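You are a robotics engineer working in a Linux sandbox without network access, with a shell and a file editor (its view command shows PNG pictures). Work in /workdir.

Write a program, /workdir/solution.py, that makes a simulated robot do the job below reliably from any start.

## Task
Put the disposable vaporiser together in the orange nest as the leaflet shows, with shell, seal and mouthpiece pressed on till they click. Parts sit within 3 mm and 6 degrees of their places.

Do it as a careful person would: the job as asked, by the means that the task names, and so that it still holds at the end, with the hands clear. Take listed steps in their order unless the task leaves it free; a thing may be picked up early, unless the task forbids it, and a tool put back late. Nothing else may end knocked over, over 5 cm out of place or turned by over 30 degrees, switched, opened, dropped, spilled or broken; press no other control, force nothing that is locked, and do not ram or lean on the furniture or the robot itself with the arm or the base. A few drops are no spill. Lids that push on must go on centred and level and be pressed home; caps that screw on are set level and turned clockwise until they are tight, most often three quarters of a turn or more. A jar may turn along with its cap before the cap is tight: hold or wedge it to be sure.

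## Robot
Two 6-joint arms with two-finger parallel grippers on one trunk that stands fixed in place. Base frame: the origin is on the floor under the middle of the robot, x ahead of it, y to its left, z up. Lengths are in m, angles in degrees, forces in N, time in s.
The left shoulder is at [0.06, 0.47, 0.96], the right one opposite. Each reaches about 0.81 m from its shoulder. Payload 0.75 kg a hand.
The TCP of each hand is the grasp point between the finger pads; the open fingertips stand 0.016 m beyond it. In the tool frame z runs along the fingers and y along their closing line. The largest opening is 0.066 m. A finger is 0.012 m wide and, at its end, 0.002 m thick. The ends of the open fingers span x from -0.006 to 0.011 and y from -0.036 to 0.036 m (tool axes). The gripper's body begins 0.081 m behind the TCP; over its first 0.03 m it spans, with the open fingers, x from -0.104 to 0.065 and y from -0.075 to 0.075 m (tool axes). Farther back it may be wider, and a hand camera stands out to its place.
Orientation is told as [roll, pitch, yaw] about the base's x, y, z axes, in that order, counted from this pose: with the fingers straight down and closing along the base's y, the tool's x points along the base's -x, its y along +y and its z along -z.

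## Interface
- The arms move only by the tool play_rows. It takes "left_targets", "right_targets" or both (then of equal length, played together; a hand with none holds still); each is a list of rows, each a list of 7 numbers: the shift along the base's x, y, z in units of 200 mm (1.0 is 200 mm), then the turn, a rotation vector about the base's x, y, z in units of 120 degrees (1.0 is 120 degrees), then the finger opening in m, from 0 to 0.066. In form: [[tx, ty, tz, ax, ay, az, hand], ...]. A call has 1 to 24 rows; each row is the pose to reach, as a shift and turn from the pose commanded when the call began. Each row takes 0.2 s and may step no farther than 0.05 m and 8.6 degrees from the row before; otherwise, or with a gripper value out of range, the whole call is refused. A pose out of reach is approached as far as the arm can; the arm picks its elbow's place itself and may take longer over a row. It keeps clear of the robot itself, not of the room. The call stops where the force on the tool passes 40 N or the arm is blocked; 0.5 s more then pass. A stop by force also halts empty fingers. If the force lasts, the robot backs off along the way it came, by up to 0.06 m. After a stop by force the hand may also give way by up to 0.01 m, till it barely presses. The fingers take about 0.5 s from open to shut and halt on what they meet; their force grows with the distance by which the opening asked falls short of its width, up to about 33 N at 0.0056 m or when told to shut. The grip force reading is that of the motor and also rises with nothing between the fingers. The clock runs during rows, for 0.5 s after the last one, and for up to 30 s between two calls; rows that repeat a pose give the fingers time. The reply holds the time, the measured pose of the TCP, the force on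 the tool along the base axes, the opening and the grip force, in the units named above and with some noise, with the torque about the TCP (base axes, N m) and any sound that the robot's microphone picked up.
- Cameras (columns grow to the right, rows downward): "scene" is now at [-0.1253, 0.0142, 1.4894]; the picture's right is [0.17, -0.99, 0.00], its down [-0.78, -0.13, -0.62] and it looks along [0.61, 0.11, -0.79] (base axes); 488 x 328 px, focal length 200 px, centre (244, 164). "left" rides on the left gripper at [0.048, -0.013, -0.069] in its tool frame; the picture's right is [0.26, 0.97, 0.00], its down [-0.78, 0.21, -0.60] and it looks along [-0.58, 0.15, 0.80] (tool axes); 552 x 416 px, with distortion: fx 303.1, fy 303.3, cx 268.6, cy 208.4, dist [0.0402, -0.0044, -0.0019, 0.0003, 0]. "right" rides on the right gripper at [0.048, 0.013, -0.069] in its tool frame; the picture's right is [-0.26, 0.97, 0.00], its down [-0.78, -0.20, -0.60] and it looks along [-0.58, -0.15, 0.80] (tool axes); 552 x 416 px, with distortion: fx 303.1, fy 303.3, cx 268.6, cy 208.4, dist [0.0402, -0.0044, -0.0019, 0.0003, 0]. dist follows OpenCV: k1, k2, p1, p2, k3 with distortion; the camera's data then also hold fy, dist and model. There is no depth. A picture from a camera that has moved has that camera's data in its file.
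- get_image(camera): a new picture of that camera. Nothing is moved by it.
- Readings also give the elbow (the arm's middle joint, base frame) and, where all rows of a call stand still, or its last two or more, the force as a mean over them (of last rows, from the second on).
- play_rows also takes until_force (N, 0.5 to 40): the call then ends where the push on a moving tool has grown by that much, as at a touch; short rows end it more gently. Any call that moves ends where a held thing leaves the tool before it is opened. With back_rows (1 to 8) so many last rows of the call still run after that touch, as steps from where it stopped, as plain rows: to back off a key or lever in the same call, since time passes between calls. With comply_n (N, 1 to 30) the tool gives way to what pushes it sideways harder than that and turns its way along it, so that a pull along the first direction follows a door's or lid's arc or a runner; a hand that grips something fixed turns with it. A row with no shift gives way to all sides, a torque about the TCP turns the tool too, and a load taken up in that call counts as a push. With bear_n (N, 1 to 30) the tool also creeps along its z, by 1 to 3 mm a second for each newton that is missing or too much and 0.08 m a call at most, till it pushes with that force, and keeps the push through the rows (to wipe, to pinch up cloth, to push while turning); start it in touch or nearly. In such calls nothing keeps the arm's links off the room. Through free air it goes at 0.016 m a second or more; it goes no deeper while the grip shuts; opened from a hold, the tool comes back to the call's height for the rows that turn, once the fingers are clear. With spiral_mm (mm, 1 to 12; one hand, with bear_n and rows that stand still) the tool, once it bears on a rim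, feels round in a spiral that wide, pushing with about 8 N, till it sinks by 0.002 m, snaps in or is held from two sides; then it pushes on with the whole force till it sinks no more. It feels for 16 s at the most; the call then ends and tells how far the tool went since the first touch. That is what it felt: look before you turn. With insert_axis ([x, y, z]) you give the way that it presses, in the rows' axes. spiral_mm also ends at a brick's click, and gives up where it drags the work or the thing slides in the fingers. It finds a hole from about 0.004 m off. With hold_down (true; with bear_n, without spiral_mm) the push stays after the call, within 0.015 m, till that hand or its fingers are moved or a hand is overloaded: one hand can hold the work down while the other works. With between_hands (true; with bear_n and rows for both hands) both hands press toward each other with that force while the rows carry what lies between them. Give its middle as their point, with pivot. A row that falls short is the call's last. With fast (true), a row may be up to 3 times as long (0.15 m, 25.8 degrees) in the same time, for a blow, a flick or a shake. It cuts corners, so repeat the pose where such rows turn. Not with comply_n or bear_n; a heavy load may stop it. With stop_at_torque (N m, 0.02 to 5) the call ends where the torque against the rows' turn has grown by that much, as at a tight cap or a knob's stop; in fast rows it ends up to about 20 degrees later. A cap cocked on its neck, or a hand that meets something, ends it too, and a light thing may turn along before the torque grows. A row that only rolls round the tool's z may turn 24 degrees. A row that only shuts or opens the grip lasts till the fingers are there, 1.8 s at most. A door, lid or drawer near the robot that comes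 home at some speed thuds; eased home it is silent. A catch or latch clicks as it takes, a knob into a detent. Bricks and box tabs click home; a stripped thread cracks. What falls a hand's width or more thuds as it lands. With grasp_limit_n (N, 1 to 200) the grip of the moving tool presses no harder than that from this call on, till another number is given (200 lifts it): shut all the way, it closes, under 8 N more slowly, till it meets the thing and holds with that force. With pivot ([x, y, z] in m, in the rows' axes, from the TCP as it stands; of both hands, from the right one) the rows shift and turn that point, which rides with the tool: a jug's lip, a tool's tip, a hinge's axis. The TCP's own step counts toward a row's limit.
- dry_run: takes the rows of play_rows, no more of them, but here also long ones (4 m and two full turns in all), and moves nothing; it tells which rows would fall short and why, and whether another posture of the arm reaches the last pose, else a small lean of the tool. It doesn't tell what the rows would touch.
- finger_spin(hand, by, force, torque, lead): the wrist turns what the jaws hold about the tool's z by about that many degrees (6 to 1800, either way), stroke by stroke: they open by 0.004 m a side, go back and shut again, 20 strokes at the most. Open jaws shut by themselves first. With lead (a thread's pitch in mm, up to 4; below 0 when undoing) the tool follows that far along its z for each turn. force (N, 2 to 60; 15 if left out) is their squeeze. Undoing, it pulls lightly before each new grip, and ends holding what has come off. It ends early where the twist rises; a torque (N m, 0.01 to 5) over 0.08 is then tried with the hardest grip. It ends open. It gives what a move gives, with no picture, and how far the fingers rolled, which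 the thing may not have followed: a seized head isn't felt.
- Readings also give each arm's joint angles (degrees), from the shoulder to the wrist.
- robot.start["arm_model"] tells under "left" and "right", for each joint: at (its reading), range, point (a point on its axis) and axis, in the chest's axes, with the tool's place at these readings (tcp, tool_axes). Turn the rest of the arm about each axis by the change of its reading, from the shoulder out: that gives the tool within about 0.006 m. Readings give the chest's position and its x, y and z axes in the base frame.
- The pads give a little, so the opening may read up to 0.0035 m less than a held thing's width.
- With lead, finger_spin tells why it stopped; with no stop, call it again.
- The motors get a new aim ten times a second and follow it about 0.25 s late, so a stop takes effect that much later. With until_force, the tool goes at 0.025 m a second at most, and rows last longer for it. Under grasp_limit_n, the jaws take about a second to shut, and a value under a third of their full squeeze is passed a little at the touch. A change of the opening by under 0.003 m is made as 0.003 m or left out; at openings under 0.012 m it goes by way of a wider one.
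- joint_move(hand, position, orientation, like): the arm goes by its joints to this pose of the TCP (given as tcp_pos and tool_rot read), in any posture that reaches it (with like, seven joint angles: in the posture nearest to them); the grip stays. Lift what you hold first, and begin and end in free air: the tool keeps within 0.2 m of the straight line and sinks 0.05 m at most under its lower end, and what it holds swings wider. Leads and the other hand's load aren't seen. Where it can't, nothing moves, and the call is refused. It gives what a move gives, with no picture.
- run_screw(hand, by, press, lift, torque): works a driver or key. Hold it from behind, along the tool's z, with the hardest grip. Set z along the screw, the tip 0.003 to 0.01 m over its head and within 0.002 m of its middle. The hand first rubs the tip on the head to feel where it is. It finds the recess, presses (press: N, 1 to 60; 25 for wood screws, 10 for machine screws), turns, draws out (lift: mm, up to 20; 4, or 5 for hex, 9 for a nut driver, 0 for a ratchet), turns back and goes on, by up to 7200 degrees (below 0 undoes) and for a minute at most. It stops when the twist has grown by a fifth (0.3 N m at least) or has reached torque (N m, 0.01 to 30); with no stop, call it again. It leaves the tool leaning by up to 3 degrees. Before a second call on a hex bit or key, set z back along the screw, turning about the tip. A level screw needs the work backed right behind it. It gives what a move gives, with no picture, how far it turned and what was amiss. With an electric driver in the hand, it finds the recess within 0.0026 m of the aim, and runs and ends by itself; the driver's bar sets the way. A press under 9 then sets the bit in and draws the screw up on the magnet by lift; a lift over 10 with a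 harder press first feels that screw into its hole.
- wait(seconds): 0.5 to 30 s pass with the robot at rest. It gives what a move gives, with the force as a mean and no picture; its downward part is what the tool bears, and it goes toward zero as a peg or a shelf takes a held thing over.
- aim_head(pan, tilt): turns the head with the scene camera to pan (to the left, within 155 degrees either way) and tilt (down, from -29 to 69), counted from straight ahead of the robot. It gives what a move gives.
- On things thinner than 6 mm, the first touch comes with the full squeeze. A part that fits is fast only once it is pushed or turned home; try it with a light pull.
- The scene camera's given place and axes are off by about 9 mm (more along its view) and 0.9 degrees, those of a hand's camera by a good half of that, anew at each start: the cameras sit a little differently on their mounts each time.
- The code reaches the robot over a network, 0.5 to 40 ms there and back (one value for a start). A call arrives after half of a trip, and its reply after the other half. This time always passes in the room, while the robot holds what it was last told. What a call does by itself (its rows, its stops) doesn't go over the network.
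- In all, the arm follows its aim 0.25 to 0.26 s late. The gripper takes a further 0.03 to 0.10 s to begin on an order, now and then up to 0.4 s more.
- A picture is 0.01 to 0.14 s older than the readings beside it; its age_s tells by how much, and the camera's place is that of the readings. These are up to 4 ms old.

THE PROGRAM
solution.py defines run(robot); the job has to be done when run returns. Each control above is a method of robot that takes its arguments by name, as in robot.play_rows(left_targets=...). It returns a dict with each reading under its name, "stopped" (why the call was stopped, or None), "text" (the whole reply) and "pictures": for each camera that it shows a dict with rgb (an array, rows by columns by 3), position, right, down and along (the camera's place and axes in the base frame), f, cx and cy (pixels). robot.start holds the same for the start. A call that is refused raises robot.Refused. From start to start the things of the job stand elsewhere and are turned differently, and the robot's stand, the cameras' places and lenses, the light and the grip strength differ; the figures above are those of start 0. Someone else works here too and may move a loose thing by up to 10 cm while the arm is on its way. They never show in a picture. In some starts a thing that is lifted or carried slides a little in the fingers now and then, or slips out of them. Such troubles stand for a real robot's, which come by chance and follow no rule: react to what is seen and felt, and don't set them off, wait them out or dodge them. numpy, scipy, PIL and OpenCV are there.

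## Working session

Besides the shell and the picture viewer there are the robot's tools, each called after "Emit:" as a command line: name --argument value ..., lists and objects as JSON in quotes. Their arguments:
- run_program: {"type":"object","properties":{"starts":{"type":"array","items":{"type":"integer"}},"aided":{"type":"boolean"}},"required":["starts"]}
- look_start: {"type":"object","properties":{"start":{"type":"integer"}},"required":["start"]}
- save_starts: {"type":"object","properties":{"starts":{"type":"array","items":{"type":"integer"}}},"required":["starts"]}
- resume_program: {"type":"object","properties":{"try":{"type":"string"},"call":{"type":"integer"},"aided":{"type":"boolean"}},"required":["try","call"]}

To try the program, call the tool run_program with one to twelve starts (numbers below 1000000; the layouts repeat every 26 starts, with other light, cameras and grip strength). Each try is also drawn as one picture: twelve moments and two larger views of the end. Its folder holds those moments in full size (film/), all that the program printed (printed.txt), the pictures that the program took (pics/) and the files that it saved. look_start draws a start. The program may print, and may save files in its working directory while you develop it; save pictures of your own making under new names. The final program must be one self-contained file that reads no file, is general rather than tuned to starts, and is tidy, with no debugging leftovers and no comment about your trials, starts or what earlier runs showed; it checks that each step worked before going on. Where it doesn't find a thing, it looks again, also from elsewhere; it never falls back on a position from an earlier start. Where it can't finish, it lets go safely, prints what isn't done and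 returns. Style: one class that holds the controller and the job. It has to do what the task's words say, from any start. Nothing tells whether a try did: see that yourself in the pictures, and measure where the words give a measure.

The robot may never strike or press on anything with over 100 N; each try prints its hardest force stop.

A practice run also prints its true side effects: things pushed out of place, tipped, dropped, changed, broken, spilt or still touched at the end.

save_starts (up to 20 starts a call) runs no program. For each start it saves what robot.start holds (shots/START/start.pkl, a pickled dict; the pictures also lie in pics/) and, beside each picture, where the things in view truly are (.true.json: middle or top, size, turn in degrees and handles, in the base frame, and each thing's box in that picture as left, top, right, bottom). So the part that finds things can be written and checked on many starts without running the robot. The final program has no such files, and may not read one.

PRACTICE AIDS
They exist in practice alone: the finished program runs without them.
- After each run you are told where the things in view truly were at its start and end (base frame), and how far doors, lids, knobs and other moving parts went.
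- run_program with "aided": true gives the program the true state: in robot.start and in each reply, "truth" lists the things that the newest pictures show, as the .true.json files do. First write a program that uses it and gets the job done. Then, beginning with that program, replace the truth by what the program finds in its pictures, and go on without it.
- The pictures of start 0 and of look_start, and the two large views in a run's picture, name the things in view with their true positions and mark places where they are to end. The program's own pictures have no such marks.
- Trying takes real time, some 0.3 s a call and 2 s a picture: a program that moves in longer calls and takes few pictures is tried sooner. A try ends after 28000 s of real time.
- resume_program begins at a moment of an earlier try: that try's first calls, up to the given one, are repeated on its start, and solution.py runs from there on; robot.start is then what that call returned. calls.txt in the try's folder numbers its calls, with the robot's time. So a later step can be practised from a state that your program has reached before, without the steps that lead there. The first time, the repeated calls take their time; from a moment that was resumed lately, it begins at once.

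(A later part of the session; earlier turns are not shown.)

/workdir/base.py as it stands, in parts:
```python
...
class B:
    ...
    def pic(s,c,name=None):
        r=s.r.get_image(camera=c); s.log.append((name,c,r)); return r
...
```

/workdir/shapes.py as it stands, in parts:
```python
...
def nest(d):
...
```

```bash
mkdir -p /workdir/src && cd /workdir/src && cat > a_head.py <<'E'
"""Put a disposable vaporiser together in its orange nest.

The arms are soft and their readings are off, so the job is steered by the hand cameras. Edge
models of the nest, the fingers and the parts are fitted to each picture, and one Kalman filter
learns from these fits both the arms' errors and where the parts are, on the bench or in a hand.
A planner picks arm and grasp for each part, with a stop on the bench where no single grasp will do.

Poses are 4 x 4 matrices in metres. The station frame has its origin on the bench under the middle
of the nest, x away from the robot and z up. A part's frame lies in its middle, with x along its
width, y through its thickness and z toward the mouthpiece.
"""
from itertools import accumulate, product
from types import SimpleNamespace as Record

import cv2
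import numpy as np
from numpy.linalg import inv, norm
from scipy.spatial.transform import Rotation

MM, DEG = 1e-3, np.pi / 180
X, Y, Z = range(3)


# ---------------------------------------------------------------- poses

def shift(x=0., y=0., z=0.):
    """Pure translation; like most helpers here it also takes arrays."""
    place = np.stack(np.broadcast_arrays(x, y, z), -1)
    pose = np.tile(np.eye(4), place.shape[:-1] + (1, 1))
    pose[..., :3, 3] = place
    return pose


def spin(axis, angle):
    """Pure rotation about one of the axes."""
    pose, i, j = shift(np.zeros(np.shape(angle))), (axis + 1) % 3, (axis + 2) % 3
    pose[..., i, i] = pose[..., j, j] = np.cos(angle)
    pose[..., j, i], pose[..., i, j] = np.sin(angle), -np.sin(angle)
    return pose


def nudge(pose, step):
    """Shift a pose by step[:3] and turn it about its own origin by the rotation vector step[3:]."""
    step = np.array(step, float)
    turn = Rotation.from_rotvec(step[..., 3:]).as_matrix() @ pose[..., :3, :3]
    moved = shift(*np.moveaxis(pose[..., :3, 3] + step[..., :3], -1, 0))
    moved[..., :3, :3] = turn
    return moved


def between(a, b):
    """The step that nudges pose a onto pose b."""
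    turn = Rotation.from_matrix(b[..., :3, :3] @ np.swapaxes(a[..., :3, :3], -1, -2))
    return np.concatenate([b[..., :3, 3] - a[..., :3, 3], turn.as_rotvec()], -1)


def carry(pose, points):
    return points @ np.swapaxes(pose[..., :3, :3], -1, -2) + pose[..., None, :3, 3]


def spread(mm, degrees):
    """Standard deviations of a step."""
    return np.r_[np.ones(3) * mm * MM, np.ones(3) * degrees * DEG]


# ---------------------------------------------------------------- the arms

SIDE = {'left': -1, 'right': 1}
SHOULDER = {hand: shift(.06, -.47 * side, .96) for hand, side in SIDE.items()}
MOUNT = {hand: shift(.0478, .0127 * side, -.0686) @ spin(Z, (14.85 * side - 90) * DEG)
         @ spin(X, 36.63 * DEG) @ spin(Z, np.pi) for hand, side in SIDE.items()}
TOOL_DOWN = spin(Y, np.pi)
UPPER_ARM, ELBOW_OFFSET, FOREARM, HAND_LENGTH = .3, .06, .3, .1997
JOINT_RANGE = np.array([[-100, -70, 14, -150, 14, -165], [100, 66, 160, 150, 120, 165]]) * DEG
JOINT_STIFFNESS = np.array([43., 265, 227, 10, 37, 10])


def links(hand, q):
    """Frames of the six links, the last at the TCP, relative to the shoulder."""
    q, side = np.moveaxis(q, -1, 0), SIDE[hand]
    return list(accumulate([
        spin(Z, side * q[0]), spin(Y, q[1]), shift(ELBOW_OFFSET, 0, UPPER_ARM) @ spin(Y, q[2]),
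        shift(z=FOREARM) @ spin(Z, side * q[3]), spin(Y, q[4]),
        spin(Z, side * q[5]) @ shift(z=HAND_LENGTH)], np.matmul))


def joints_for(hand, pose):
    """Joint angles for a tool pose relative to the shoulder; a pose too far off gives a straight arm."""
    x, y, z = np.moveaxis(pose[..., :3, 3] - HAND_LENGTH * pose[..., :3, Z], -1, 0)
    upper, lean = np.hypot(ELBOW_OFFSET, UPPER_ARM), np.arctan2(ELBOW_OFFSET, UPPER_ARM)
    bend = np.arccos(np.clip((x * x + y * y + z * z - upper ** 2 - FOREARM ** 2) / (2 * upper * FOREARM), -1, 1))
    waist, elbow, side = np.arctan2(y, x), bend + lean, SIDE[hand]
    shoulder = (np.arctan2(np.hypot(x, y), z) - lean
                - np.arctan2(FOREARM * np.sin(bend), upper + FOREARM * np.cos(bend)))
    m = spin(Y, -shoulder - elbow) @ spin(Z, -waist) @ pose
    return np.stack([side * waist, shoulder, elbow, side * np.arctan2(m[..., 1, 2], m[..., 0, 2]),
                     np.arccos(np.clip(m[..., 2, 2], -1, 1)), side * np.arctan2(m[..., 2, 1], -m[..., 2, 0])], -1)


def joint_margin(q):
    return np.minimum(q - JOINT_RANGE[0], JOINT_RANGE[1] - q).min(-1)


def joint_torques(hand, frames, point, force, upto=6):
    """Torques that a force on a point of link number upto puts on the joints."""
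    side, torques = SIDE[hand], []
    for k, (axis, sign) in enumerate([(Z, side), (Y, 1), (Y, 1), (Z, side), (Y, 1), (Z, side)]):
        moment = np.cross(point - frames[k][..., :3, 3], force)
        torques.append(sign * (k < upto) * (moment * frames[k][..., :3, axis]).sum(-1))
    return np.stack(torques, -1)


def gravity_torques(hand, q):
    frames = links(hand, q)
    masses = [(2, (.04, 0, .21), .8), (3, (0, 0, .15), .75), (6, (-.005, 0, -.115), .75)]
    return sum(joint_torques(hand, frames, (frames[link - 1] @ shift(*at))[..., :3, 3], [0, 0, -9.81 * kg], link)
               for link, at, kg in masses)


def joint_play(hand, q):
    """Middle and half width of the band in which friction leaves a joint off its command."""
    reach = norm(links(hand, q)[3][:2, 3])
    return (np.array([0, 3. * reach, .31, -.01, .03, .02]) * DEG,
            np.array([.14, .42 + 1.55 * reach, .31, .11, .19, .15]) * DEG)


E
cat > b_shapes.py <<'E'
# ---------------------------------------------------------------- shapes, given in millimetres

BENCH, DARK, WHITE, TEAL, YELLOW, ORANGE, ANY = range(7)


def outline(x, y, z, radius=0., at=(0, 0)):
    """A level rectangle of half sizes x and y, with round corners if a radius is given."""
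    angle = (np.arange(4)[:, None] + (np.linspace(0, 1, 5) if radius else .5)) * np.pi / 2
    u = np.array([[1], [-1], [-1], [1]]) * (x - radius) + radius * np.cos(angle)
    v = np.array([[1], [1], [-1], [-1]]) * (y - radius) + radius * np.sin(angle)
    return np.c_[u.ravel() + at[0], v.ravel() + at[1], np.full(u.size, z)]


def oval(x, y, z, power=2., at=(0, 0), corners=16):
    angle = np.arange(corners) * 2 * np.pi / corners
    unit = np.c_[np.cos(angle), np.sin(angle)]
    return np.c_[np.sign(unit) * np.abs(unit) ** (2 / power) * [x, y] + at, np.full(corners, z)]


def loft(rings, colours, tube=False):
    """A solid through the rings as (corners, triangles, their colours); a tube has no lids."""
    n, count, corners = len(rings[0]), len(rings), np.vstack(rings)
    colours = list(colours) if np.ndim(colours) else [colours] * count
    i, faces, paint = np.arange(n), [], []
    j = (i + 1) % n
    for k in range(count - (not tube)):
        a, b = k * n, (k + 1) % count * n
        faces += [np.c_[a + i, a + j, b + j], np.c_[a + i, b + j, b + i]]
        paint += [colours[k]] * 2 * n
    if not tube:
        last, hub = (count - 1) * n, np.full(n, count * n)
        corners = np.vstack([corners, rings[0].mean(0), rings[-1].mean(0)])
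        faces += [np.c_[j, i, hub], np.c_[last + i, last + j, hub + 1]]
        paint += [colours[0]] * n + [colours[-1]] * n
    faces = np.vstack(faces)
    return corners, faces if np.linalg.det(corners[faces]).sum() > 0 else faces[:, ::-1], paint


def build(solids, origin=0.):
    """One mesh in metres, with the edges that can show in a picture."""
    first = np.cumsum([0] + [len(solid[0]) for solid in solids])
    corners = (np.vstack([solid[0] for solid in solids]) - [0, 0, origin]) * MM
    faces = np.vstack([solid[1] + k for solid, k in zip(solids, first)])
    colours = np.concatenate([solid[2] for solid in solids])
    a, b, c = np.moveaxis(corners[faces], 1, 0)
    normals = np.cross(b - a, c - a)
    normals /= norm(normals, axis=1, keepdims=True) + 1e-18
    beside = {}
    for face, triangle in enumerate(faces.tolist()):
        for k in range(3):
            beside.setdefault(tuple(sorted((triangle[k], triangle[k - 1]))), []).append(face)
    ends, sides = np.array(list(beside)), np.array(list(beside.values()))
    flatness = (normals[sides[:, 0]] * normals[sides[:, 1]]).sum(1)
    border = colours[sides[:, 0]] != colours[sides[:, 1]]
    keep = (flatness < .99999) | border
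    return Record(corners=corners, faces=faces, colours=colours, normals=normals,
                  ends=ends[keep], sides=sides[keep], sharp=((flatness < .82) | border)[keep])


def fixture_mesh():
    """The nest and, beside it, the core's holder."""
    holder = (-10, 130)
    solids = [loft([outline(24.8, 51.7, z) for z in (3.8, 6)], [ANY, WHITE]),
              loft([outline(14.9, 37.8, z, at=holder) for z in (2, 3.9)], [ANY, WHITE]),
              loft([outline(x, y, z, at=holder) for x, y, z in
                    [(14, 21.9, 3.9), (14, 21.9, 24), (8.4, 14.8, 24), (8.4, 14.8, 6)]], WHITE)]
    for side in (-1, 1):
        solids.append(loft([outline(20, 4.8 - cut, z, at=(0, side * (25.2 + cut)))
                            for cut, z in [(0, 6), (0, 22), (1, 24)]], ORANGE))
        solids += [loft([outline(3.5 - cut, 5.2, z, at=(front * (16.4 + cut), side * 15.2))
                         for cut, z in [(0, 6), (0, 22), (1, 24)]], ORANGE) for front in (-1, 1)]
        solids.append(loft([oval(4, 4, z, at=(0, 45 * side)) for z in (6, 8.8)], ANY))
        solids.append(loft([oval(4, 4, z, at=(holder[0], holder[1] + 31 * side)) for z in (3.9, 6.6)], ANY))
    return build(solids)


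def finger_section(z):
    """Least and greatest x and y of a finger at height z of the tool, y counted from the pad."""
    back = 18.1 - z
    return -1.43 - .357 * back, 8.55 + .2 * back, .0975 * back, 1.74 + .438 * back


def finger_mesh(gap):
    solids = []
    for side in (-1, 1):
        sections = [(finger_section(z), z) for z in (18.1, -22, -60)]
        solids.append(loft([outline((x1 - x0) / 2, (y1 - y0) / 2, z,
                                    at=((x0 + x1) / 2, side * (gap / MM + y0 + y1) / 2))
                            for (x0, x1, y0, y1), z in sections], DARK))
    return build(solids)


def walls(*rings):
    return [outline(x, y, z, radius) for x, y, radius, z in rings]


MESHES = {
    'fixture': fixture_mesh(),
    'end cap': build([loft(walls(
        (20, 12.25, 8.7, 0), (20, 12.25, 8.7, 5.9), (17.65, 9.73, 6.6, 5.9), (17.65, 9.73, 6.6, 14.6),
        (17.3, 9.4, 6.3, 16), (14.2, 7.6, 3.3, 16), (14.2, 7.6, 3.3, 6)), DARK)], 8),
    'core': build([
        loft(walls((14, 7.5, 2, 0), (14, 7.5, 2, 38)), DARK),
        loft([oval(15.85, 9.1, z, 2.7, corners=28) for z in (38, 41.5)], WHITE),
        loft([oval(15.85 - cut, 9.2 - cut, z, 2.7, corners=28) for cut, z in [(0, 41.5), (0, 69.8), (.5, 70.3)]],
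             YELLOW),
        loft([oval(1, 1, z, corners=8) for z in (70.3, 80)], WHITE)], 40),
    'shell': build([loft(walls(*[(20, 12.4, 8.8, z) for z in (0, 68, 73, 78)],
                               *[(18.8, 11.2, 7.6, z) for z in (78, 0)]),
                         [TEAL, WHITE, TEAL, TEAL, TEAL, TEAL], tube=True)], 39),
    'seal': build([
        loft(walls(*[(17.5 - cut, 10 - cut, 6.45 - cut, z) for cut, z in
                     [(2.1, 0), (0, 3.1), (0, 5), (2.3, 8.1), (0, 11.2), (0, 11.9), (1, 17.3)]]), WHITE),
        loft([oval(r, r, z) for r, z in [(4.8, 17.3), (4.8, 21), (2.4, 21), (2.4, 17.4)]],
             [WHITE, WHITE, DARK, DARK])], 10.5),
    'mouthpiece': build([loft(walls(
        (18.6, 10.9, 7.3, 13), (18.6, 10.9, 7.3, 0), (20, 12.35, 8.7, 0), (20, 12.55, 8.7, 15.8),
        (19.06, 10.8, 6.8, 18.3), (11.9, 6.2, 5.4, 25.8), (11, 4.75, 4.3, 35.25), (10.5, 4.3, 3.8, 36)), DARK)], 18),
}


E
cat > c_vision.py <<'E'
# ---------------------------------------------------------------- pictures
# A scene maps names to (mesh, pose in the camera's frame).

def develop(shot, tint):
    """Undistort a picture and tell for each pixel how well it matches each colour."""
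    f, (height, width) = shot['f'], shot['rgb'].shape[:2]
    lens = np.array([[f, 0, shot['cx']], [0, shot.get('fy', f), shot['cy']], [0, 0, 1]])
    ideal = np.array([[f, 0, shot['cx']], [0, f, shot['cy']], [0, 0, 1]])
    maps = cv2.initUndistortRectifyMap(lens, np.array(shot.get('dist', np.zeros(5)), float), None, ideal,
                                       (width, height), cv2.CV_32FC1)
    rgb = cv2.remap(shot['rgb'] / np.float32(tint), *maps, cv2.INTER_CUBIC, borderMode=cv2.BORDER_REPLICATE)
    rgb = cv2.GaussianBlur(rgb.clip(0, None), (0, 0), .7)
    red, blue = (np.log((rgb[..., k] + 6) / (rgb[..., 1] + 6)) for k in (0, 2))
    bright = rgb.max(2)

    def over(value, limit, softness):
        return .5 + .5 * np.tanh((value - limit) / softness)

    grey = over(red, -.2, .08) * over(.3, red, .1) * over(blue, -.25, .08)
    teal = over(-.4, red, .14) * over(blue, -.04, .05)
    match = [over(-.2, red, .08) * (1 - teal), grey * over(95, bright, 24), grey * over(bright, 80, 24), teal,
             over(red, -.05, .08) * over(.33, red, .08) * over(-.25, blue, .08),
             over(red, .33, .08) * over(-.3, blue, .12), np.full_like(red, .5)]
    return Record(f=f, centre=ideal[:2, 2], size=np.array([width, height]), rgb=rgb, match=np.float32(match))


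def project(picture, points):
    return points[..., :2] / np.maximum(points[..., 2:], MM) * picture.f + picture.centre


def rays(picture, pixels):
    return np.c_[(pixels - picture.centre) / picture.f, np.ones(len(pixels))]


def cast(scene, directions):
    """Depth, name, colour and surface normal of what each ray meets first."""
    low, high = directions[:, :2].min(0), directions[:, :2].max(0)
    planes, names, colours, normals = [], [], [], []
    for name, (mesh, pose) in scene.items():
        t = carry(pose, mesh.corners)[mesh.faces]
        flat = t[..., :2] / np.maximum(t[..., 2:], MM)
        sides = np.cross(t[:, [1, 2, 0]], t[:, [2, 0, 1]])
        volume = (sides[:, 0] * t[:, 0]).sum(1)
        k = (volume < -1e-13) & (flat.max(1) > low).all(1) & (flat.min(1) < high).all(1) & (t[..., Z].max(1) > 0)
        planes.append(sides[k] / volume[k, None, None])
        names += [name] * k.sum()
        colours.append(mesh.colours[k])
        normals.append(mesh.normals[k] @ pose[:3, :3].T)
    planes, directions = np.float32(np.concatenate(planes + [np.zeros((1, 3, 3))])), np.float32(directions.T)
    a, b, c = (planes[:, k] @ directions for k in range(3))
    nearness = np.where((a >= 0) & (b >= 0) & (c >= 0), a + b + c, 0)
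    nearness[-1] = 1e-3
    hit = nearness.argmax(0)
    return (1 / nearness[hit, np.arange(len(hit))], np.array(names + ['bench'])[hit],
            np.concatenate(colours + [[BENCH]])[hit], np.vstack(normals + [np.zeros(3)])[hit])


def visible_edges(picture, scene, name, up):
    """Points on those edges of a body that ought to show, with the colours on their two sides."""
    mesh, pose = scene[name]
    corners = carry(pose, mesh.corners)
    facing = (((mesh.normals @ pose[:3, :3].T) * corners[mesh.faces[:, 0]]).sum(1) < 0)[mesh.sides]
    ends = corners[mesh.ends[(facing[:, 0] != facing[:, 1]) | (mesh.sharp & facing[:, 0])]]
    ends = ends[ends[..., Z].min(1) > .01]
    along = np.diff(project(picture, ends), axis=1)[:, 0]
    length = norm(along, axis=1) + 1e-9
    marks = np.arange(1, length.sum(), np.clip(length.sum() / 500, 2, 6))
    edge = np.searchsorted(np.cumsum(length), marks)
    rest = ((np.cumsum(length)[edge] - marks) / length[edge])[:, None]
    weights = np.c_[rest, 1 - rest] / ends[edge, :, Z]
    points = (ends[edge] * weights[..., None]).sum(1) / weights.sum(1, keepdims=True)
    pixels, across = project(picture, points), (along / length[:, None])[edge, ::-1] * [1, -1]
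    inside = (pixels > 4).all(1) & (pixels < picture.size - 5).all(1)
    if inside.sum() < 20:
        return None
    points, pixels, across = points[inside], pixels[inside], across[inside]
    probes = np.vstack([pixels + step * across for step in (-2.2, -.3, 0, .3, 2.2)])
    depth, names, colour, normal = cast(scene, rays(picture, probes))
    depth, names, colour, light = (value.reshape(5, -1) for value in (depth, names, colour, normal @ up))
    fold = light[3] - light[1]
    shaded = (np.abs(fold) > .25) & (np.abs(light[0] - light[1]) < .25) & (np.abs(light[3] - light[4]) < .25)
    k = ((depth[1:4].max(0) > points[:, Z] - .4 * MM) & (depth[2] > points[:, Z] - .6 * MM)
         & (names[[1, 3]] == name).any(0) & (colour[0] == colour[1]) & (colour[3] == colour[4])
         & ((colour[0] != colour[4]) | shaded))
    if name == 'fingers':
        k &= (carry(inv(pose), points)[:, Z] > -18 * MM) & (colour[0] != colour[4])
    if k.sum() < 20:
        return None
    points, across = points[k], across[k]
    pull = np.c_[across, -(across * points[:, :2]).sum(1) / points[:, Z]] * picture.f / points[:, 2:]
    return Record(pixels=pixels[k], across=across, before=colour[0, k], after=colour[4, k], fold=fold[k],
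                  rate=np.c_[pull, np.cross(points - pose[:3, 3], pull)])


def edge_candidates(picture, edges, radius):
    """For each edge point, the offsets and merits of the best steps in the picture across it."""
    def read(image, pixels):
        return cv2.remap(image, np.float32(pixels), None, cv2.INTER_LINEAR, borderMode=cv2.BORDER_REPLICATE)

    offsets = np.arange(-radius - 2, radius + 2.1, .5)
    line = edges.pixels[:, None] + offsets[:, None] * edges.across[:, None]
    along = edges.across[:, None, ::-1] * [1, -1]
    profile = np.mean([read(picture.rgb, line + k * along) for k in (-1.2, 0, 1.2)], 0)
    change = profile[:, 4:-2] - profile[:, 2:-4]
    slope = norm(change, axis=2)
    left, here, right = slope[:, :-2], slope[:, 1:-1], slope[:, 2:]
    peak = (here > left) & (here >= right)
    offsets = offsets[4:-4] + peak * .25 * (left - right) / np.minimum(left - 2 * here + right, -1e-6)
    match, point = np.array([read(layer, line) for layer in picture.match]), np.arange(len(line))
    agree = (match[edges.before, point, :-8] + .12) * (match[edges.after, point, 8:] + .12)
    plain = (edges.before == edges.after)[:, None]
    agree *= ~plain | (change[:, 1:-1].sum(2) * edges.fold[:, None] > 0)
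    here = here * np.where(plain & (edges.before == DARK)[:, None], 2, 1)
    merit = peak * np.clip((here - 1.5) / 9, 0, 1) * np.minimum(2 * agree, 1) * (1 - .4 * np.exp(-here / 25))
    best = np.argsort(-merit, axis=1)[:, :5]
    return np.take_along_axis(offsets, best, 1), np.take_along_axis(merit, best, 1)


def paint(picture, scene):
    """The colour that each pixel ought to have."""
    triangles, colours = [], []
    for mesh, pose in scene.values():
        t = carry(pose, mesh.corners)[mesh.faces]
        k = (((mesh.normals @ pose[:3, :3].T) * t[:, 0]).sum(1) < 0) & (t[..., Z].min(1) > .005)
        triangles.append(t[k])
        colours.append(mesh.colours[k])
    triangles, colours = np.concatenate(triangles), np.concatenate(colours)
    pixels = np.int32(np.round(project(picture, triangles) * 16))
    image = np.zeros(picture.size[::-1], np.uint8)
    for k in np.lexsort((-norm(triangles.mean(1), axis=1), colours == ORANGE)):
        cv2.fillConvexPoly(image, pixels[k], int(colours[k]), shift=4)
    return image


def slide(picture, scene, name, radius):
    """The shift in pixels at which a body's colours fit the picture best, and how well."""
    colours = paint(picture, {name: scene[name]})
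    near = cv2.dilate(np.uint8(colours > 0), np.ones((9, 9), np.uint8))
    x, y, width, height = cv2.boundingRect(near)
    if not width:
        return np.zeros(2), 0.
    hidden = np.zeros_like(near, bool) if name == 'fingers' else paint(picture, {'fingers': scene['fingers']}) > 0
    colours, near, score = colours[y:y + height, x:x + width], near[y:y + height, x:x + width] > 0, 0
    for colour in np.unique(colours):
        layer = picture.match[colour] if colour else 1 - picture.match[colours[near & (colours > 0)].max()]
        layer = np.pad(np.where(hidden, .4, layer), radius, constant_values=.4)
        score += cv2.matchTemplate(np.float32(layer[y:y + height + 2 * radius, x:x + width + 2 * radius]),
                                   np.float32(near & (colours == colour)), cv2.TM_CCORR)
    row, column = np.unravel_index(score.argmax(), score.shape)
    return np.array([column, row]) - radius, score.max() / near.sum()


def fit(picture, scene, name, covariance, up):
    """Fit a body's edges to the picture, near its pose in the scene. None if it is out of sight."""
    mesh, expected = scene[name]
    prior, step, random = inv(covariance), np.zeros(6), np.random.default_rng(0)
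    middle = carry(expected, mesh.corners).mean(0)
    if middle[Z] < .02:
        return None
    pull = np.c_[np.eye(2), -middle[:2] / middle[Z]] * picture.f / middle[Z]
    pull = np.c_[pull, np.cross(middle - expected[:3, 3], pull)]
    blur = pull @ covariance @ pull.T
    if np.trace(blur) > 5 ** 2:
        moved, _ = slide(picture, scene, name, int(min(3 * np.trace(blur) ** .5, 110)))
        step = covariance @ pull.T @ np.linalg.solve(blur + np.eye(2), moved)
    for radius, widths, tries in [(14, (4, 3, 2, 2, 1.5), 50), (8, (2.5, 2, 1.5, 1, 1), 25),
                                  (4, (1.5, 1, 1), 8), (3, (1, .8, .8), 1)]:
        edges = visible_edges(picture, {**scene, name: (mesh, nudge(expected, step))}, name, up)
        if edges is None:
            return None
        offsets, merits = edge_candidates(picture, edges, radius)
        rate, trust = edges.rate, 1.2 * min(1, 200 / len(offsets))
        scatter = inv(prior + rate.T @ rate / len(rate) / (radius / 5) ** 2)
        moves = random.normal(size=(tries, 6)) @ np.linalg.cholesky(scatter).T
        moves[0] = 0
        for width in widths:
            misses = offsets - (moves @ rate.T)[..., None]
            support = merits * np.exp(-.5 * (misses / width) ** 2)
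            misses = np.take_along_axis(misses, support.argmax(2)[..., None], 2)[..., 0]
            support = support.max(2)
            weights = trust * support / width ** 2
            score = trust * support.sum(1) - .5 * ((step + moves) @ prior * (step + moves)).sum(1)
            information = rate.T * weights[:, None] @ rate
            gradient = weights * misses @ rate - (step + moves) @ prior
            moves += np.linalg.solve(information + prior, gradient[..., None])[..., 0]
        step = step + moves[score.argmax()]
    contrast = edges.before != edges.after
    noise = inv(information[0] + np.diag(spread(200, 200) ** -2))
    return Record(pose=nudge(expected, step), beyond=noise @ prior @ step, noise=noise, points=int(contrast.sum()),
                  quality=(support[0] > .2)[contrast].sum() / max(contrast.sum(), 20),
                  surprise=(step @ prior @ step) ** .5)


E
```

```text
(no output)
```

```bash
cd /workdir/src && cat > d_station.py <<'E'
# ---------------------------------------------------------------- the station and the parts

def box(x, y, z):
    """A box from its extents in millimetres, as (pose, half sizes)."""
    extent = np.array([x, y, z]) * MM
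    return shift(*extent.mean(1)), np.diff(extent)[:, 0] / 2


FURNITURE = [box((120, 240), (15, 125), (0, 88)),       # reject bin
             box((70, 190), (-345, -55), (0, 92)),      # control panel
             box((40, 200), (-600, -380), (0, 92)),     # tester
             box((200, 380), (150, 450), (0, 215)),     # drawers
             box((380, 420), (-300, 300), (0, 450))]    # leaflet
FIXTURE = [box((-25, 25), (-52, 52), (0, 8)), box((-25, 5), (92, 168), (0, 6)), box((-24, 4), (108, 152), (0, 24))]
FIXTURE += [box(x, side * np.array(y)[::side], (0, 24)) for side in (-1, 1)
            for x, y in [((-20, 20), (20.4, 30)), ((-20, -12.9), (10, 20.4)), ((12.9, 20), (10, 20.4))]]
ACROSS = spin(Z, -90 * DEG)
CORE_IN_HOLDER = shift(-10 * MM, 130 * MM, 46 * MM) @ ACROSS


def part(colour, size, foot, tilts):
    """foot is the height of the part's lower end when it is home; tilts are those at which it can rest."""
    return Record(colour=colour, half=np.array(size) * MM / 2, tilts=tilts,
                  seat=shift(z=(foot + size[Z] / 2) * MM) @ ACROSS)


PARTS = {
    'end cap': part(DARK, (40, 24.5, 16), 6, (0, 180, 97)),
    'core': part(YELLOW, (32, 18.4, 80), 12, (87, 0)),
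    'shell': part(TEAL, (40, 24.8, 78), 12, (90, 0, 180)),
    'seal': part(WHITE, (35, 20, 21), 82, (0, 90, 160)),
    'mouthpiece': part(DARK, (40, 25, 36), 90, (113, 90, 0)),
}


def resting(name, tilt, x=0., y=0., yaw=0.):
    """A part's pose on the bench."""
    lean = spin(X, tilt * DEG)
    return shift(x, y, -carry(lean, MESHES[name].corners)[:, Z].min()) @ spin(Z, yaw) @ lean


def hand_points(gap):
    """Points on the hand in the tool frame, and the room that each needs."""
    points = []
    for z in (18, 14, 10, 6, 1, -5, -12, -20, -30, -42, -55, -68):
        x0, x1, y0, y1 = finger_section(max(z, -35))
        x0, y1 = min(x0, -6), min(y1, 24)
        points += [(x, side * (gap / MM / 2 + y), z, max(0, -z - 5) / 15) for side in (-1, 1)
                   for x in np.linspace(x0, x1, 3) for y in (y0, y1)]
    points += [(x, y, z, 6) for x in np.linspace(-104, 65, 7) for y in np.linspace(-75, 75, 6) for z in (-81, -111)]
    points += [(x, y, -58, 6) for x in (38, 62) for y in (-30, 0, 30)]
    points += [(0, 0, z, 50) for z in (-150, -200)]
    points = np.array(points) * MM
    return points[:, :3], points[:, 3]


def box_points(half):
    return np.array(list(product(*[(-h, 0, h) for h in half])))


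def clearance(points, room, boxes):
    """The least free distance of each set of points from the bench and the boxes."""
    free = points[..., Z]
    for pose, half in boxes:
        beyond = np.abs(carry(inv(pose), points)) - half
        free = np.minimum(free, norm(np.maximum(beyond, 0), axis=-1) + np.minimum(beyond.max(-1), 0))
    return (free - room).min(-1)


class_marker
E
sed -i '/class_marker/d' d_station.py
cat > e_job.py <<'E'
# ---------------------------------------------------------------- the job

WIDE_OPEN = .066
ARM_ERRORS = {'zero': np.full(6, 2 * DEG), 'sag': np.array([0, .1, .2, .8, .8, .8]) * DEG + 1e-6,
              'base': spread(5, .5), 'drift': spread(.6, .2), 'mount': spread(4, np.array([.35, .35, .5]))}


class VaporiserJob:
    def __init__(self, robot):
        self.robot, self.reading = robot, robot.start
        self.arms = {hand: Record(command=None, aim=None, trend=np.zeros(6), grip=WIDE_OPEN, tint=np.ones(3),
                                  looked_from=np.zeros(6)) for hand in SIDE}
        keys = [*product(SIDE, ARM_ERRORS), 'station', *PARTS]
        self.slot = {key: slice(6 * k, 6 * k + 6) for k, key in enumerate(keys)}
        self.state, self.covariance = np.zeros(6 * len(keys)), np.zeros((6 * len(keys),) * 2)
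        for hand, kind in product(SIDE, ARM_ERRORS):
            self.restart((hand, kind), ARM_ERRORS[kind])
        self.anchor = {'station': shift(.47, .03, .76)}
        self.holder = {}

    # ---- what is believed

    def restart(self, key, deviations):
        slot = self.slot[key]
        self.state[slot] = self.covariance[slot] = self.covariance[:, slot] = 0
        self.covariance[slot, slot] = np.diag(deviations ** 2)

    def believe(self, name, pose, deviations, holder=None):
        """Take a part to be at this pose, in the station's frame or in that of its holder."""
        self.anchor[name], self.holder[name] = pose, holder
        self.restart(name, deviations)

    def doubt(self, key, deviations):
        self.covariance[self.slot[key], self.slot[key]] += np.diag(deviations ** 2)

    def local(self, name, state=None):
        return nudge(self.anchor[name], (self.state if state is None else state)[..., self.slot[name]])

    def read_joints(self, hand):
        pose = shift(*self.reading[f'{hand}_tcp_pos'])
        pose[:3, :3] = Rotation.from_euler('xyz', self.reading[f'{hand}_tool_rot'], degrees=True).as_matrix()
        return joints_for(hand, inv(SHOULDER[hand]) @ pose @ TOOL_DOWN)

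    def tool(self, hand, q=None, state=None):
        """Where the tool truly is when the joints read q."""
        q, state = self.read_joints(hand) if q is None else q, self.state if state is None else state
        zero, sag, base, drift = (state[..., self.slot[hand, kind]] for kind in ('zero', 'sag', 'base', 'drift'))
        reached = links(hand, q + zero + sag * gravity_torques(hand, q))[-1]
        return nudge(inv(self.local('station', state)) @ nudge(SHOULDER[hand], base) @ reached, drift)

    def joints(self, hand, pose):
        """What the joints have to read for the tool to be truly at this pose."""
        q = joints_for(hand, inv(SHOULDER[hand]) @ self.local('station') @ pose)
        for _ in range(3):
            q = joints_for(hand, links(hand, q)[-1] @ inv(self.tool(hand, q)) @ pose)
        return q

    def mount(self, hand, state=None):
        return nudge(MOUNT[hand], (self.state if state is None else state)[..., self.slot[hand, 'mount']])

    def camera(self, hand, state=None):
        return self.tool(hand, state=state) @ self.mount(hand, state)

    def where(self, name, state=None):
        holder = self.holder[name]
        return self.tool(holder, state=state) @ self.local(name, state) if holder else self.local(name, state)

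    def in_view(self, hand, name, state=None):
        if name == 'fingers':
            return inv(self.mount(hand, state))
        return inv(self.camera(hand, state)) @ (np.eye(4) if name == 'fixture' else self.where(name, state))

    def sensitivity(self, hand, name, state):
        """How a body's pose in the camera's frame changes with each number of the state."""
        poses = self.in_view(hand, name, np.vstack([state, state + 1e-6 * np.eye(len(state))]))
        return between(poses[0], poses[1:]).T / 1e-6

    # ---- seeing

    def snap(self, hand):
        arm, q, slot = self.arms[hand], self.read_joints(hand), self.slot[hand, 'drift']
        kept = .98 * np.exp(-norm(q - arm.looked_from))
        arm.looked_from = q
        self.state[slot] *= kept
        self.covariance[slot] *= kept
        self.covariance[:, slot] *= kept
        self.doubt((hand, 'drift'), ARM_ERRORS['drift'] * (1 - kept ** 2) ** .5)
        return develop(self.robot.get_image(camera=hand)['pictures'][hand], arm.tint)

    def scene(self, hand):
        meshes = {**MESHES, 'fingers': finger_mesh(self.reading[f'{hand}_finger_gap'])}
        return {name: (meshes[name], self.in_view(hand, name)) for name in ('fingers', 'fixture', *self.holder)}

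    def match(self, hand, picture, name):
        rate = self.sensitivity(hand, name, self.state)
        covariance = rate @ self.covariance @ rate.T + np.diag(spread(.15, .1) ** 2)
        return fit(picture, self.scene(hand), name, covariance, self.camera(hand)[Z, :3])

    def learn(self, hand, name, found):
        """Iterated Kalman update from one fit."""
        state, noise = self.state, found.noise + np.diag(spread(.1, .1 if name == 'fixture' else .3) ** 2)
        for _ in range(3):
            rate = self.sensitivity(hand, name, state)
            gain = self.covariance @ rate.T @ inv(rate @ self.covariance @ rate.T + noise)
            miss = between(self.in_view(hand, name, state), found.pose) + found.beyond
            state = self.state + gain @ (miss + rate @ (state - self.state))
        keep = np.eye(len(state)) - gain @ rate
        self.state, self.covariance = state, keep @ self.covariance @ keep.T + gain @ noise @ gain.T

    def measure(self, hand, picture, name):
        found = self.match(hand, picture, name)
        good = found is not None and found.quality > .55 and found.surprise < 7
        if good:
            self.learn(hand, name, found)
        return good

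    def look(self, hand, *names):
        """Take a picture and tell whether all the named bodies are where they were expected."""
        picture = self.snap(hand)
        seen = {name: self.measure(hand, picture, name) for name in dict.fromkeys(('fixture', *names))}
        return all(seen[name] for name in names)

    # ---- moving

    def play(self, hand, commands, **options):
        """Run through joint commands; returns why the robot stopped, or None."""
        arm, path = self.arms[hand], []
        for last, q in zip([arm.command, *commands], commands):
            step = between(*links(hand, np.array([last, q]))[-1])
            count = int(max(norm(step[:3]) / .04, norm(step[3:]) / (7.5 * DEG))) + 1
            path += list(np.linspace(last, q, count + 1)[1:])
        for first in range(0, len(path), 24):
            chunk = np.array(path[first:first + 24])
            steps = between(links(hand, arm.command)[-1], links(hand, chunk)[-1]) / spread(200, 120)
            rows = np.c_[steps, np.full(len(chunk), arm.grip)].tolist()
            self.reading = self.robot.play_rows(**{f'{hand}_targets': rows}, **options)
            arm.command = chunk[-1]
            if self.reading['stopped']:
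                arm.command = arm.aim = self.read_joints(hand)
                return self.reading['stopped']
        return None

    def follow(self, hand, path, **options):
        """Make the joints pass through these readings, leading each by its friction."""
        arm, commands = self.arms[hand], []
        for q in path:
            trend = np.clip(arm.trend + (q - arm.aim) / (.03 * DEG), -1, 1)
            middle, half = joint_play(hand, q)
            if np.abs(trend - arm.trend).max() > .5:
                commands.append(arm.aim - middle + trend * half)
            commands.append(q - middle + trend * half)
            arm.aim, arm.trend = q, trend
        return self.play(hand, commands + commands[-1:] * 2, **options)

    def jump(self, hand, q):
        """A move by the joints, after which the commanded pose is known exactly."""
        arm, pose = self.arms[hand], SHOULDER[hand] @ links(hand, q)[-1]
        angles = Rotation.from_matrix((pose @ TOOL_DOWN)[:3, :3]).as_euler('xyz', degrees=True)
        self.reading = self.robot.joint_move(hand=hand, position=pose[:3, 3].tolist(), orientation=angles.tolist(),
                                             like=np.insert(q / DEG, 2, 0).tolist())
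        arm.command, arm.aim = q, self.read_joints(hand)

    def glide(self, hand, pose, stride=8 * MM, **options):
        """Go straight to a pose."""
        start = self.tool(hand, self.arms[hand].aim)
        step = between(start, pose)
        count = int(max(norm(step[:3]) / stride, norm(step[3:]) / (4 * DEG))) + 1
        path = self.joints(hand, nudge(start, np.linspace(0, 1, count + 1)[1:, None] * step))
        return self.follow(hand, path, **options)

    def settle(self, hand, pose, tolerance=.4 * MM):
        """Trim the command till the tool is at the pose."""
        arm, goal = self.arms[hand], self.joints(hand, pose)
        middle, half = joint_play(hand, goal)
        for _ in range(6):
            miss = between(self.tool(hand), pose)
            if norm(miss[:3]) < tolerance and norm(miss[3:]) < .3 * DEG:
                break
            error = goal - self.read_joints(hand)
            trend = np.where(np.abs(error) > .03 * DEG, np.sign(error), 0)
            command = np.where(trend * arm.trend > 0, arm.command + error, goal - middle + trend * half)
            arm.aim, arm.trend = goal, trend
            self.play(hand, [command] * 3)

    def obstacles(self, *skipped):
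        return FURNITURE + FIXTURE + [(self.where(name), PARTS[name].half) for name in self.holder
                                      if name not in skipped and not self.holder[name]]

    def held(self, hand):
        return next((name for name, holder in self.holder.items() if holder == hand), None)

    def room_for(self, hand, poses):
        """The clearance of the hand, as it is now and with what it holds, at these tool poses."""
        points, room = hand_points(self.reading[f'{hand}_finger_gap'])
        name = self.held(hand)
        if name:
            load = carry(self.local(name), box_points(PARTS[name].half))
            points, room = np.vstack([points, load]), np.r_[room, np.full(len(load), 2 * MM)]
        return clearance(carry(poses, points), room, self.obstacles())

    def travel(self, hand, goal):
        """Go to the joint readings goal, raising the arm on the way as far as it takes to stay clear."""
        start, routes = self.arms[hand].aim, []
        for lift in np.array([0, 3, 6, 10, 15, 22]) * DEG:
            raised = np.array([0, -lift, 0, 0, 0, 0])
            corners = [start, start + raised, goal + raised, goal] if lift else [start, goal]
            path = np.vstack([np.linspace(a, b, int(norm((b - a) * [3, 3, 2.5, 1, 1.3, 1]) / (9 * DEG)) + 2)[1:]
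                              for a, b in zip(corners, corners[1:])])
            room = self.room_for(hand, self.tool(hand, np.vstack([start, path])))
            away = np.minimum(np.arange(len(room)), np.arange(len(room))[::-1])
            wanted = np.minimum(min(room[0], room[-1]) - MM + 4 * MM * away, 30 * MM)
            routes.append((min((room - wanted).min(), 0), -lift, path))
            if routes[-1][0] == 0:
                break
        return self.follow(hand, max(routes, key=lambda route: route[:2])[2])

    def park(self, hand):
        if self.arms[hand].command is None:
            self.jump(hand, self.read_joints(hand))
        self.travel(hand, np.array([-12, -22, 118, 0, 84, -12]) * DEG * [-1, 1, 1, 1, 1, -1])

    def view(self, hand, target, distance, toward=(0, 0, -1), yaw=None):
        """Aim the hand's camera at a point from as near to the given direction as the arm allows."""
        lean, heading, roll = np.reshape(np.meshgrid([0, 12, 24, 36, 48], range(0, 360, 30), range(0, 360, 30)),
                                         (3, -1)) * DEG
        turns = spin(Z, heading) @ spin(Y, lean) @ spin(Z, roll - heading) @ TOOL_DOWN
        focus = self.mount(hand) @ shift(0, -.24 * distance, .97 * distance)
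        poses = shift(*target) @ turns @ shift(*-focus[:3, 3])
        sight = (target - (poses @ self.mount(hand))[:, :3, 3]) / distance
        q = self.joints(hand, poses)
        cost = np.arccos(sight @ toward / norm(toward) * .999) + .08 * norm(q - self.arms[hand].aim, axis=1)
        if yaw is not None:
            cost += 1 - np.cos(roll - yaw)
        cost[(joint_margin(q) < 4 * DEG) | (self.room_for(hand, poses) < 25 * MM)] = np.inf
        if cost.min() == np.inf:
            return False
        self.travel(hand, q[cost.argmin()])
        return True
E
cd /workdir && sed -i 's/\[\[-100, -70, 14, -150, 14, -165\]/[[-100, -70, 26, -150, 14, -165]/' src/a_head.py && cat > mk.sh <<'E'
#!/bin/bash
cd /workdir && cat src/[a-z]_*.py > vape.py && python -c "import vape"
E
chmod +x mk.sh && ./mk.sh && cat > dev.py <<'E'
"""development wrapper: logs overlays and states"""
import sys,os,pickle,time,copy
sys.path.insert(0,'/workdir')
import vape
from vape import *
np.set_printoptions(precision=2,suppress=True,linewidth=200)
U=1/spread(1,1)
NAMES={'end cap':'end cap','core':'filled core','shell':'teal shell','seal':'top seal','mouthpiece':'mouthpiece'}
def overlay(job,hand,pic,names,sc=2,scene=None,gamma=.7,boxes=()):
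    im=cv2.resize(np.uint8(255*(pic.rgb[:,:,::-1].clip(0,255)/255)**gamma),None,fx=sc,fy=sc,interpolation=cv2.INTER_CUBIC)
    scene=scene or job.scene(hand); cam=job.camera(hand)
    for n in names:
        if n not in scene: continue
        e=visible_edges(pic,scene,n,cam[2,:3])
        if e is None: continue
        for p in (e.pixels+.5)*sc-.5: cv2.circle(im,(int(p[0]*4+.5),int(p[1]*4+.5)),3,(255,0,255),-1,cv2.LINE_AA,2)
    for T,h in boxes:
        c=np.array(list(product(*[(-a,a) for a in h]))); P=carry(inv(cam)@T,c)
        for i in range(8):
            for b in(1,2,4):
                if i&b: continue
                L=np.linspace(P[i],P[i|b],40); L=L[L[:,2]>.03]
                if len(L)>1: cv2.polylines(im,[np.int32(project(pic,L)*sc)],False,(0,255,255),1,cv2.LINE_AA)
    return im
class Tap:
    def __init__(s,r): s.r=r; s.start=r.start; s.Refused=getattr(r,'Refused',Exception); s.shot=None; s.truth={}; s.n=0; s.note(r.start)
    def note(s,rep):
        t=rep.get('truth') or []
        for q in (t.get('things',[]) if isinstance(t,dict) else t): s.truth[q['name']]=q
    def __getattr__(s,k):
        f=getattr(s.r,k)
        def g(**kw):
            rep=f(**kw); s.n+=1; s.note(rep)
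            if k=='get_image': s.shot=rep['pictures'][kw['camera']]
            elif rep.get('stopped') or any(w in rep['text'].lower() for w in('sound','click','thud','heard','hear ','short')): print('  [call %d %s]'%(s.n,k),rep.get('stopped'),'|',' / '.join(l for l in rep['text'].split('\n') if not l.startswith(('left_','right_','chest','head pan')))[:400])
            return rep
        return g
class Dev(VaporiserJob):
    verbose=True
    def __init__(s,robot):
        super().__init__(Tap(robot)); s.log=[]; s.events=[]; os.makedirs('dbg',exist_ok=True)
    def mem(s): return copy.deepcopy({k:({a:b for a,b in v.items() if a not in('pictures','arm_model','truth')} if k=='reading' else v) for k,v in s.__dict__.items() if k not in('robot','log','events')})
    def snap(s,hand):
        p=super().snap(hand); s.k=getattr(s,'k',-1)+1
        pickle.dump(dict(hand=hand,shot={**s.robot.shot,'rgb':cv2.imencode('.png',s.robot.shot['rgb'])[1]},mem=s.mem(),truth=s.robot.truth,call=s.robot.n),open('dbg/%03d.pkl'%s.k,'wb')); return p
    def match(s,hand,picture,name):
        f=super().match(hand,picture,name); s.last=f
        if f is not None: f.step=between(s.in_view(hand,name),f.pose)
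        return f
    def measure(s,hand,picture,name):
        ok=super().measure(hand,picture,name); f=s.last
        if f is not None:
            s.events.append(dict(k=s.k,hand=hand,name=name,ok=ok,fit=f,q=s.read_joints(hand)))
            if s.verbose: print('  pic%d c%d %s %-10s %s n%d q%.2f s%.1f'%(s.k,s.robot.n,hand[0],name,'ok ' if ok else 'BAD',f.points,f.quality,f.surprise),f.step*U)
        return ok
    def true(s,name):
        t=s.robot.truth[NAMES[name]]; return shift(*t['centre'])@spin(Z,t['yaw']*DEG)@spin(X,t['tilt']*DEG)
    def save(s): pickle.dump(s.events,open('events.pkl','wb'))
def load(run,k):
    import glob
    d=pickle.load(open(glob.glob('/workdir/runs/%03d_*'%run)[0]+'/dbg/%03d.pkl'%k,'rb')); j=VaporiserJob.__new__(VaporiserJob); j.__dict__.update(d['mem']); j.truth=d['truth']
    shot={**d['shot'],'rgb':cv2.imdecode(d['shot']['rgb'],1)}; j.shot=shot
    return j,d['hand'],develop(shot,j.arms[d['hand']].tint)
def grid(ims,cols):
    h=max(i.shape[0] for i in ims); w=max(i.shape[1] for i in ims); S=np.zeros(((len(ims)+cols-1)//cols*h,cols*w,3),np.uint8)
    for k,i in enumerate(ims): r,c=divmod(k,cols); S[r*h:r*h+i.shape[0],c*w:c*w+i.shape[1]]=i
    return S
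E
cat > solution.py <<'E'
import sys
sys.path.insert(0,'/workdir')
from dev import *
def run(robot):
    j=Dev(robot); t0=time.time()
    core=j.true('core')[:3,3]; j.believe('station',shift(core[0]+.01,core[1]-.13,.76),spread(np.array([5,5,1]),np.array([.2,.2,2]))); del j.holder['station']
    j.believe('core',CORE_IN_HOLDER,spread(.5,.7))
    for h in SIDE: j.park(h); print(h,j.reading[h+'_tcp_pos'],j.reading[h+'_tool_rot'])
    for h in SIDE:
        j.measure(h,j.snap(h),'fingers')
        for d,tw,yaw in [(.28,(0,0,-1),None),(.2,(0,0,-1),-90),(.2,(.6,0,-1),0),(.2,(0,.6*SIDE[h],-1),90),(.18,(0,0,-1),150*SIDE[h]),(.18,(.5,.5*SIDE[h],-1),60*SIDE[h]),(.16,(-.3,.3*SIDE[h],-1),90*SIDE[h]),(.25,(1,0,-1),0),(.25,(0,SIDE[h],-1),None)]:
            if j.view(h,np.array([0,.04,.01]),d,np.array(tw),None if yaw is None else yaw*DEG): j.look(h,'core')
            else: print('no view')
        for k in ARM_ERRORS: print(h,k,j.state[j.slot[h,k]]*(U if k in('base','drift','mount') else 1/DEG))
        for tg,tw in ([((.15,.1,.04),(.3,0,-1)),((.2,.25,.1),(1,0,-1)),((-.26,.15,.05),(0,0,-1)),((-.26,.1,.05),(-.5,-.3,-1)),((.15,.1,.04),(0,-.7,-1))] if h=='left' else [((.12,-.2,.04),(0,0,-1)),((.12,-.35,.04),(.8,0,-1)),((.1,-.2,.04),(0,.8,-1))]):
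            if j.view(h,np.array(tg),.33,np.array(tw)): j.look(h); print('furn',j.k)
        # settle test
        j.view(h,np.array([-.08,-.1*SIDE[h],0]),.18); T=j.tool(h); rng=np.random.default_rng(0)
        for i in range(10):
            P=nudge(T,rng.normal(size=6)*spread(8 if i<5 else 1.5,1)); j.glide(h,P); e0=between(j.tool(h),P)*U; n=j.robot.n; j.settle(h,P); print(e0,j.robot.n-n,between(j.tool(h),P)*U)
        j.park(h)
    j.save(); print(time.time()-t0,j.reading['clock'])
E
python - <<'E'
import sys; sys.path.insert(0,'/workdir')
from dev import *
for h in SIDE:
    q=np.array([-12, -22, 118, 0, 84, -12]) * DEG * [-1, 1, 1, 1, 1, -1]; print((SHOULDER[h]@links(h,q)[-1]).round(2), joints_for(h,links(h,q)[-1])/DEG)
import fit2; print(fit2.MOUNT['left']-MOUNT['left'], fit2.MOUNT['right']-MOUNT['right'])
E
```

```text
[[-1.   -0.   -0.    0.3 ]
 [ 0.    1.    0.    0.42]
 [ 0.    0.   -1.    1.03]
 [ 0.    0.    0.    1.  ]] [ 12. -22. 118.   0.  84.  12.]
[[-1.    0.   -0.    0.3 ]
 [-0.    1.   -0.   -0.42]
 [ 0.   -0.   -1.    1.03]
 [ 0.    0.    0.    1.  ]] [ 12. -22. 118.   0.  84.  12.]
[[-0. -0. -0.  0.]
 [ 0. -0. -0.  0.]
 [-0. -0.  0.  0.]
 [ 0.  0.  0.  0.]] [[-0.  0. -0.  0.]
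 [ 0. -0. -0.  0.]
 [-0.  0.  0.  0.]
 [ 0.  0.  0.  0.]]
```

Emit:
run_program --starts '[0]' --aided true

```text
start 0: the program ran to its end; ended at 356 s after 199 calls; force stops 0; side effects: none; picture: runs/009_start0/film.png
truly, at the start (base frame, m): end cap middle [0.358, 0.033, 0.768], turned -46.0 degrees; filled core middle [0.52, 0.26, 0.806], turned -90.0 degrees; teal shell middle [0.44, 0.055, 0.772], turned 126.0 degrees; top seal middle [0.426, 0.169, 0.771], turned 45.0 degrees; mouthpiece middle [0.544, -0.092, 0.771], turned -144.0 degrees; emergency stop middle [0.633, -0.175, 0.843], slid to -0.0 (shut 0.0, open 0.009); counter zero key middle [0.64, -0.098, 0.825], slid to -0.0 (shut 0.0, open 0.005); belt stop key middle [0.64, -0.035, 0.825], slid to -0.0 (shut 0.0, open 0.005); belt start key middle [0.64, 0.028, 0.825], slid to -0.0 (shut 0.0, open 0.005)
truly, at the end (base frame, m): end cap middle [0.358, 0.033, 0.768], turned -46.0 degrees; filled core middle [0.52, 0.26, 0.806], turned -90.0 degrees; teal shell middle [0.44, 0.055, 0.772], turned 126.0 degrees; top seal middle [0.426, 0.169, 0.771], turned 45.0 degrees; mouthpiece middle [0.544, -0.092, 0.771], turned -144.0 degrees; test key middle [0.619, -0.347, 0.81], slid to -0.0 (shut 0.0, open 0.005); tester power switch middle [0.673, -0.347, 0.81], turned to 90.0 degrees (shut 0.0, open 90.0)
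truly, parts that move: emergency stop slides from 0 (shut) to 9 (open) mm: -0 at the start, -0 to -0 on the way, -0 at the end; counter zero key slides from 0 (shut) to 5 (open) mm: -0 at the start, -0 to -0 on the way, -0 at the end; belt stop key slides from 0 (shut) to 5 (open) mm: -0 at the start, -0 to -0 on the way, -0 at the end; belt start key slides from 0 (shut) to 5 (open) mm: -0 at the start, -0 to -0 on the way, -0 at the end; test key slides from 0 (shut) to 5 (open) mm: -0 at the start, -0 to -0 on the way, -0 at the end; tester power switch turns from 0 (shut) to 90 (open) degrees: 90 at the start, 90 to 90 on the way, 90 at the end; main switch of the belt turns from 0 (shut) to 90 (open) degrees: 90 at the start, 90 to 90 on the way, 90 at the end; top right parts cabinet drawer slides from 0 (shut) to 125 (open) mm: 0 at the start, 0 to 0 on the way, 0 at the end
  pic17 c110 r fixture    ok  n162 q0.90 s0.5 [-0.34  0.04  0.15  0.1  -0.09 -0.01]
  pic18 c112 r fixture    ok  n223 q0.80 s1.0 [ 0.05  0.21 -0.52 -0.25  0.06  0.05]
  pic18 c112 r core       ok  n80 q0.93 s1.0 [-0.17 -0.09  0.17  0.09 -0.11  0.03]
  pic19 c115 r fixture    ok  n139 q0.91 s0.8 [ 0.08 -0.41 -0.05 -0.15 -0.04 -0.09]
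  pic19 c115 r core       ok  n124 q0.85 s0.6 [ 0.1  -0.12 -0.02 -0.05  0.01 -0.07]
  pic20 c118 r fixture    ok  n203 q0.92 s0.6 [-0.3  -0.11 -0.15  0.13 -0.1   0.01]
  pic20 c118 r core       ok  n162 q0.95 s2.7 [ 0.2  -0.11 -0.03  0.5  -0.24 -0.3 ]
  pic21 c121 r fixture    ok  n241 q0.71 s0.8 [ 0.07  0.16 -0.31 -0.13 -0.07 -0.13]
  pic21 c121 r core       ok  n149 q0.83 s2.4 [ 0.15 -0.72  0.13  0.05 -0.08 -0.09]
  pic22 c123 r fixture    ok  n210 q0.75 s1.0 [-0.31 -0.14 -0.28 -0.09 -0.06  0.02]
  pic22 c123 r core       ok  n140 q0.76 s1.7 [ 0.13 -0.46  0.2   0.06 -0.06 -0.05]
  pic23 c125 r fixture    ok  n157 q0.94 s0.6 [-0.42  0.08  0.16  0.02 -0.03  0.01]
  pic23 c125 r core       ok  n165 q0.92 s0.8 [ 0.01  0.1  -0.2  -0.11  0.08  0.03]
  pic24 c128 r fixture    ok  n193 q0.98 s0.4 [ 0.17  0.31  0.09 -0.1   0.01 -0.05]
  pic24 c128 r core       ok  n111 q1.00 s1.0 [ 0.   -0.05 -0.06  0.1  -0.14 -0.15]
right zero [ 0.26  0.34  0.17 -1.92  0.6   0.36]
right sag [ 0.   -0.   -0.02  0.04  0.09 -0.03]
right base [ 0.25  2.14  2.13 -0.32 -0.37  0.03]
right drift [ 0.16  0.06  0.04 -0.03  0.02 -0.02]
right mount [-0.48  0.93  4.22 -0.47 -0.15 -0.22]
  pic25 c130 r fixture    ok  n36 q1.00 s0.5 [ 1.12  0.32  0.36 -0.05  0.1  -0.02]
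furn 25
furn 26
  pic27 c134 r fixture    ok  n165 q1.00 s0.5 [ 0.46 -0.04 -0.07 -0.05  0.05 -0.11]
furn 27
[ 0.25 -1.14 -1.07 -0.16 -0.15 -0.06] 6 [ 0.52  0.97  1.27  0.11 -0.14  0.24]
[ 1.35  0.99  1.88 -0.15 -0.14 -0.18] 6 [-0.14  0.32  1.95  0.12 -0.13  0.07]
[ 0.01 -0.45 -0.34 -0.05 -0.19 -0.11] 6 [ 0.79  0.55  1.43  0.04 -0.09 -0.09]
[ 1.44  1.65  2.48  0.55 -0.17 -0.02] 6 [ 0.06 -0.14  3.33  0.28 -0.18 -0.24]
[ 0.53 -0.78  1.47 -0.17 -0.18 -0.03] 6 [-0.57  0.28  0.81 -0.08  0.23  0.09]
[-0.01 -0.21 -0.57  0.18  0.   -0.02] 6 [ 0.6  -0.42 -1.65  0.08 -0.09  0.15]
[ 0.81  0.04 -0.11 -0.03 -0.22 -0.01] 6 [-0.75 -0.71 -1.21 -0.31  0.27 -0.26]
[ 0.63  0.82  2.18  0.25 -0.14 -0.17] 3 [ 0.35 -0.11 -0.    0.07 -0.04 -0.24]
[ 0.28  0.24  1.67  0.11 -0.22  0.09] 1 [-0.19  0.01 -0.11 -0.16 -0.04 -0.24]
[-0.61 -0.42 -0.39 -0.15 -0.14 -0.1 ] 6 [ 0.88 -0.    0.03 -0.06 -0.34 -0.16]
328.3043751716614 356.2
```

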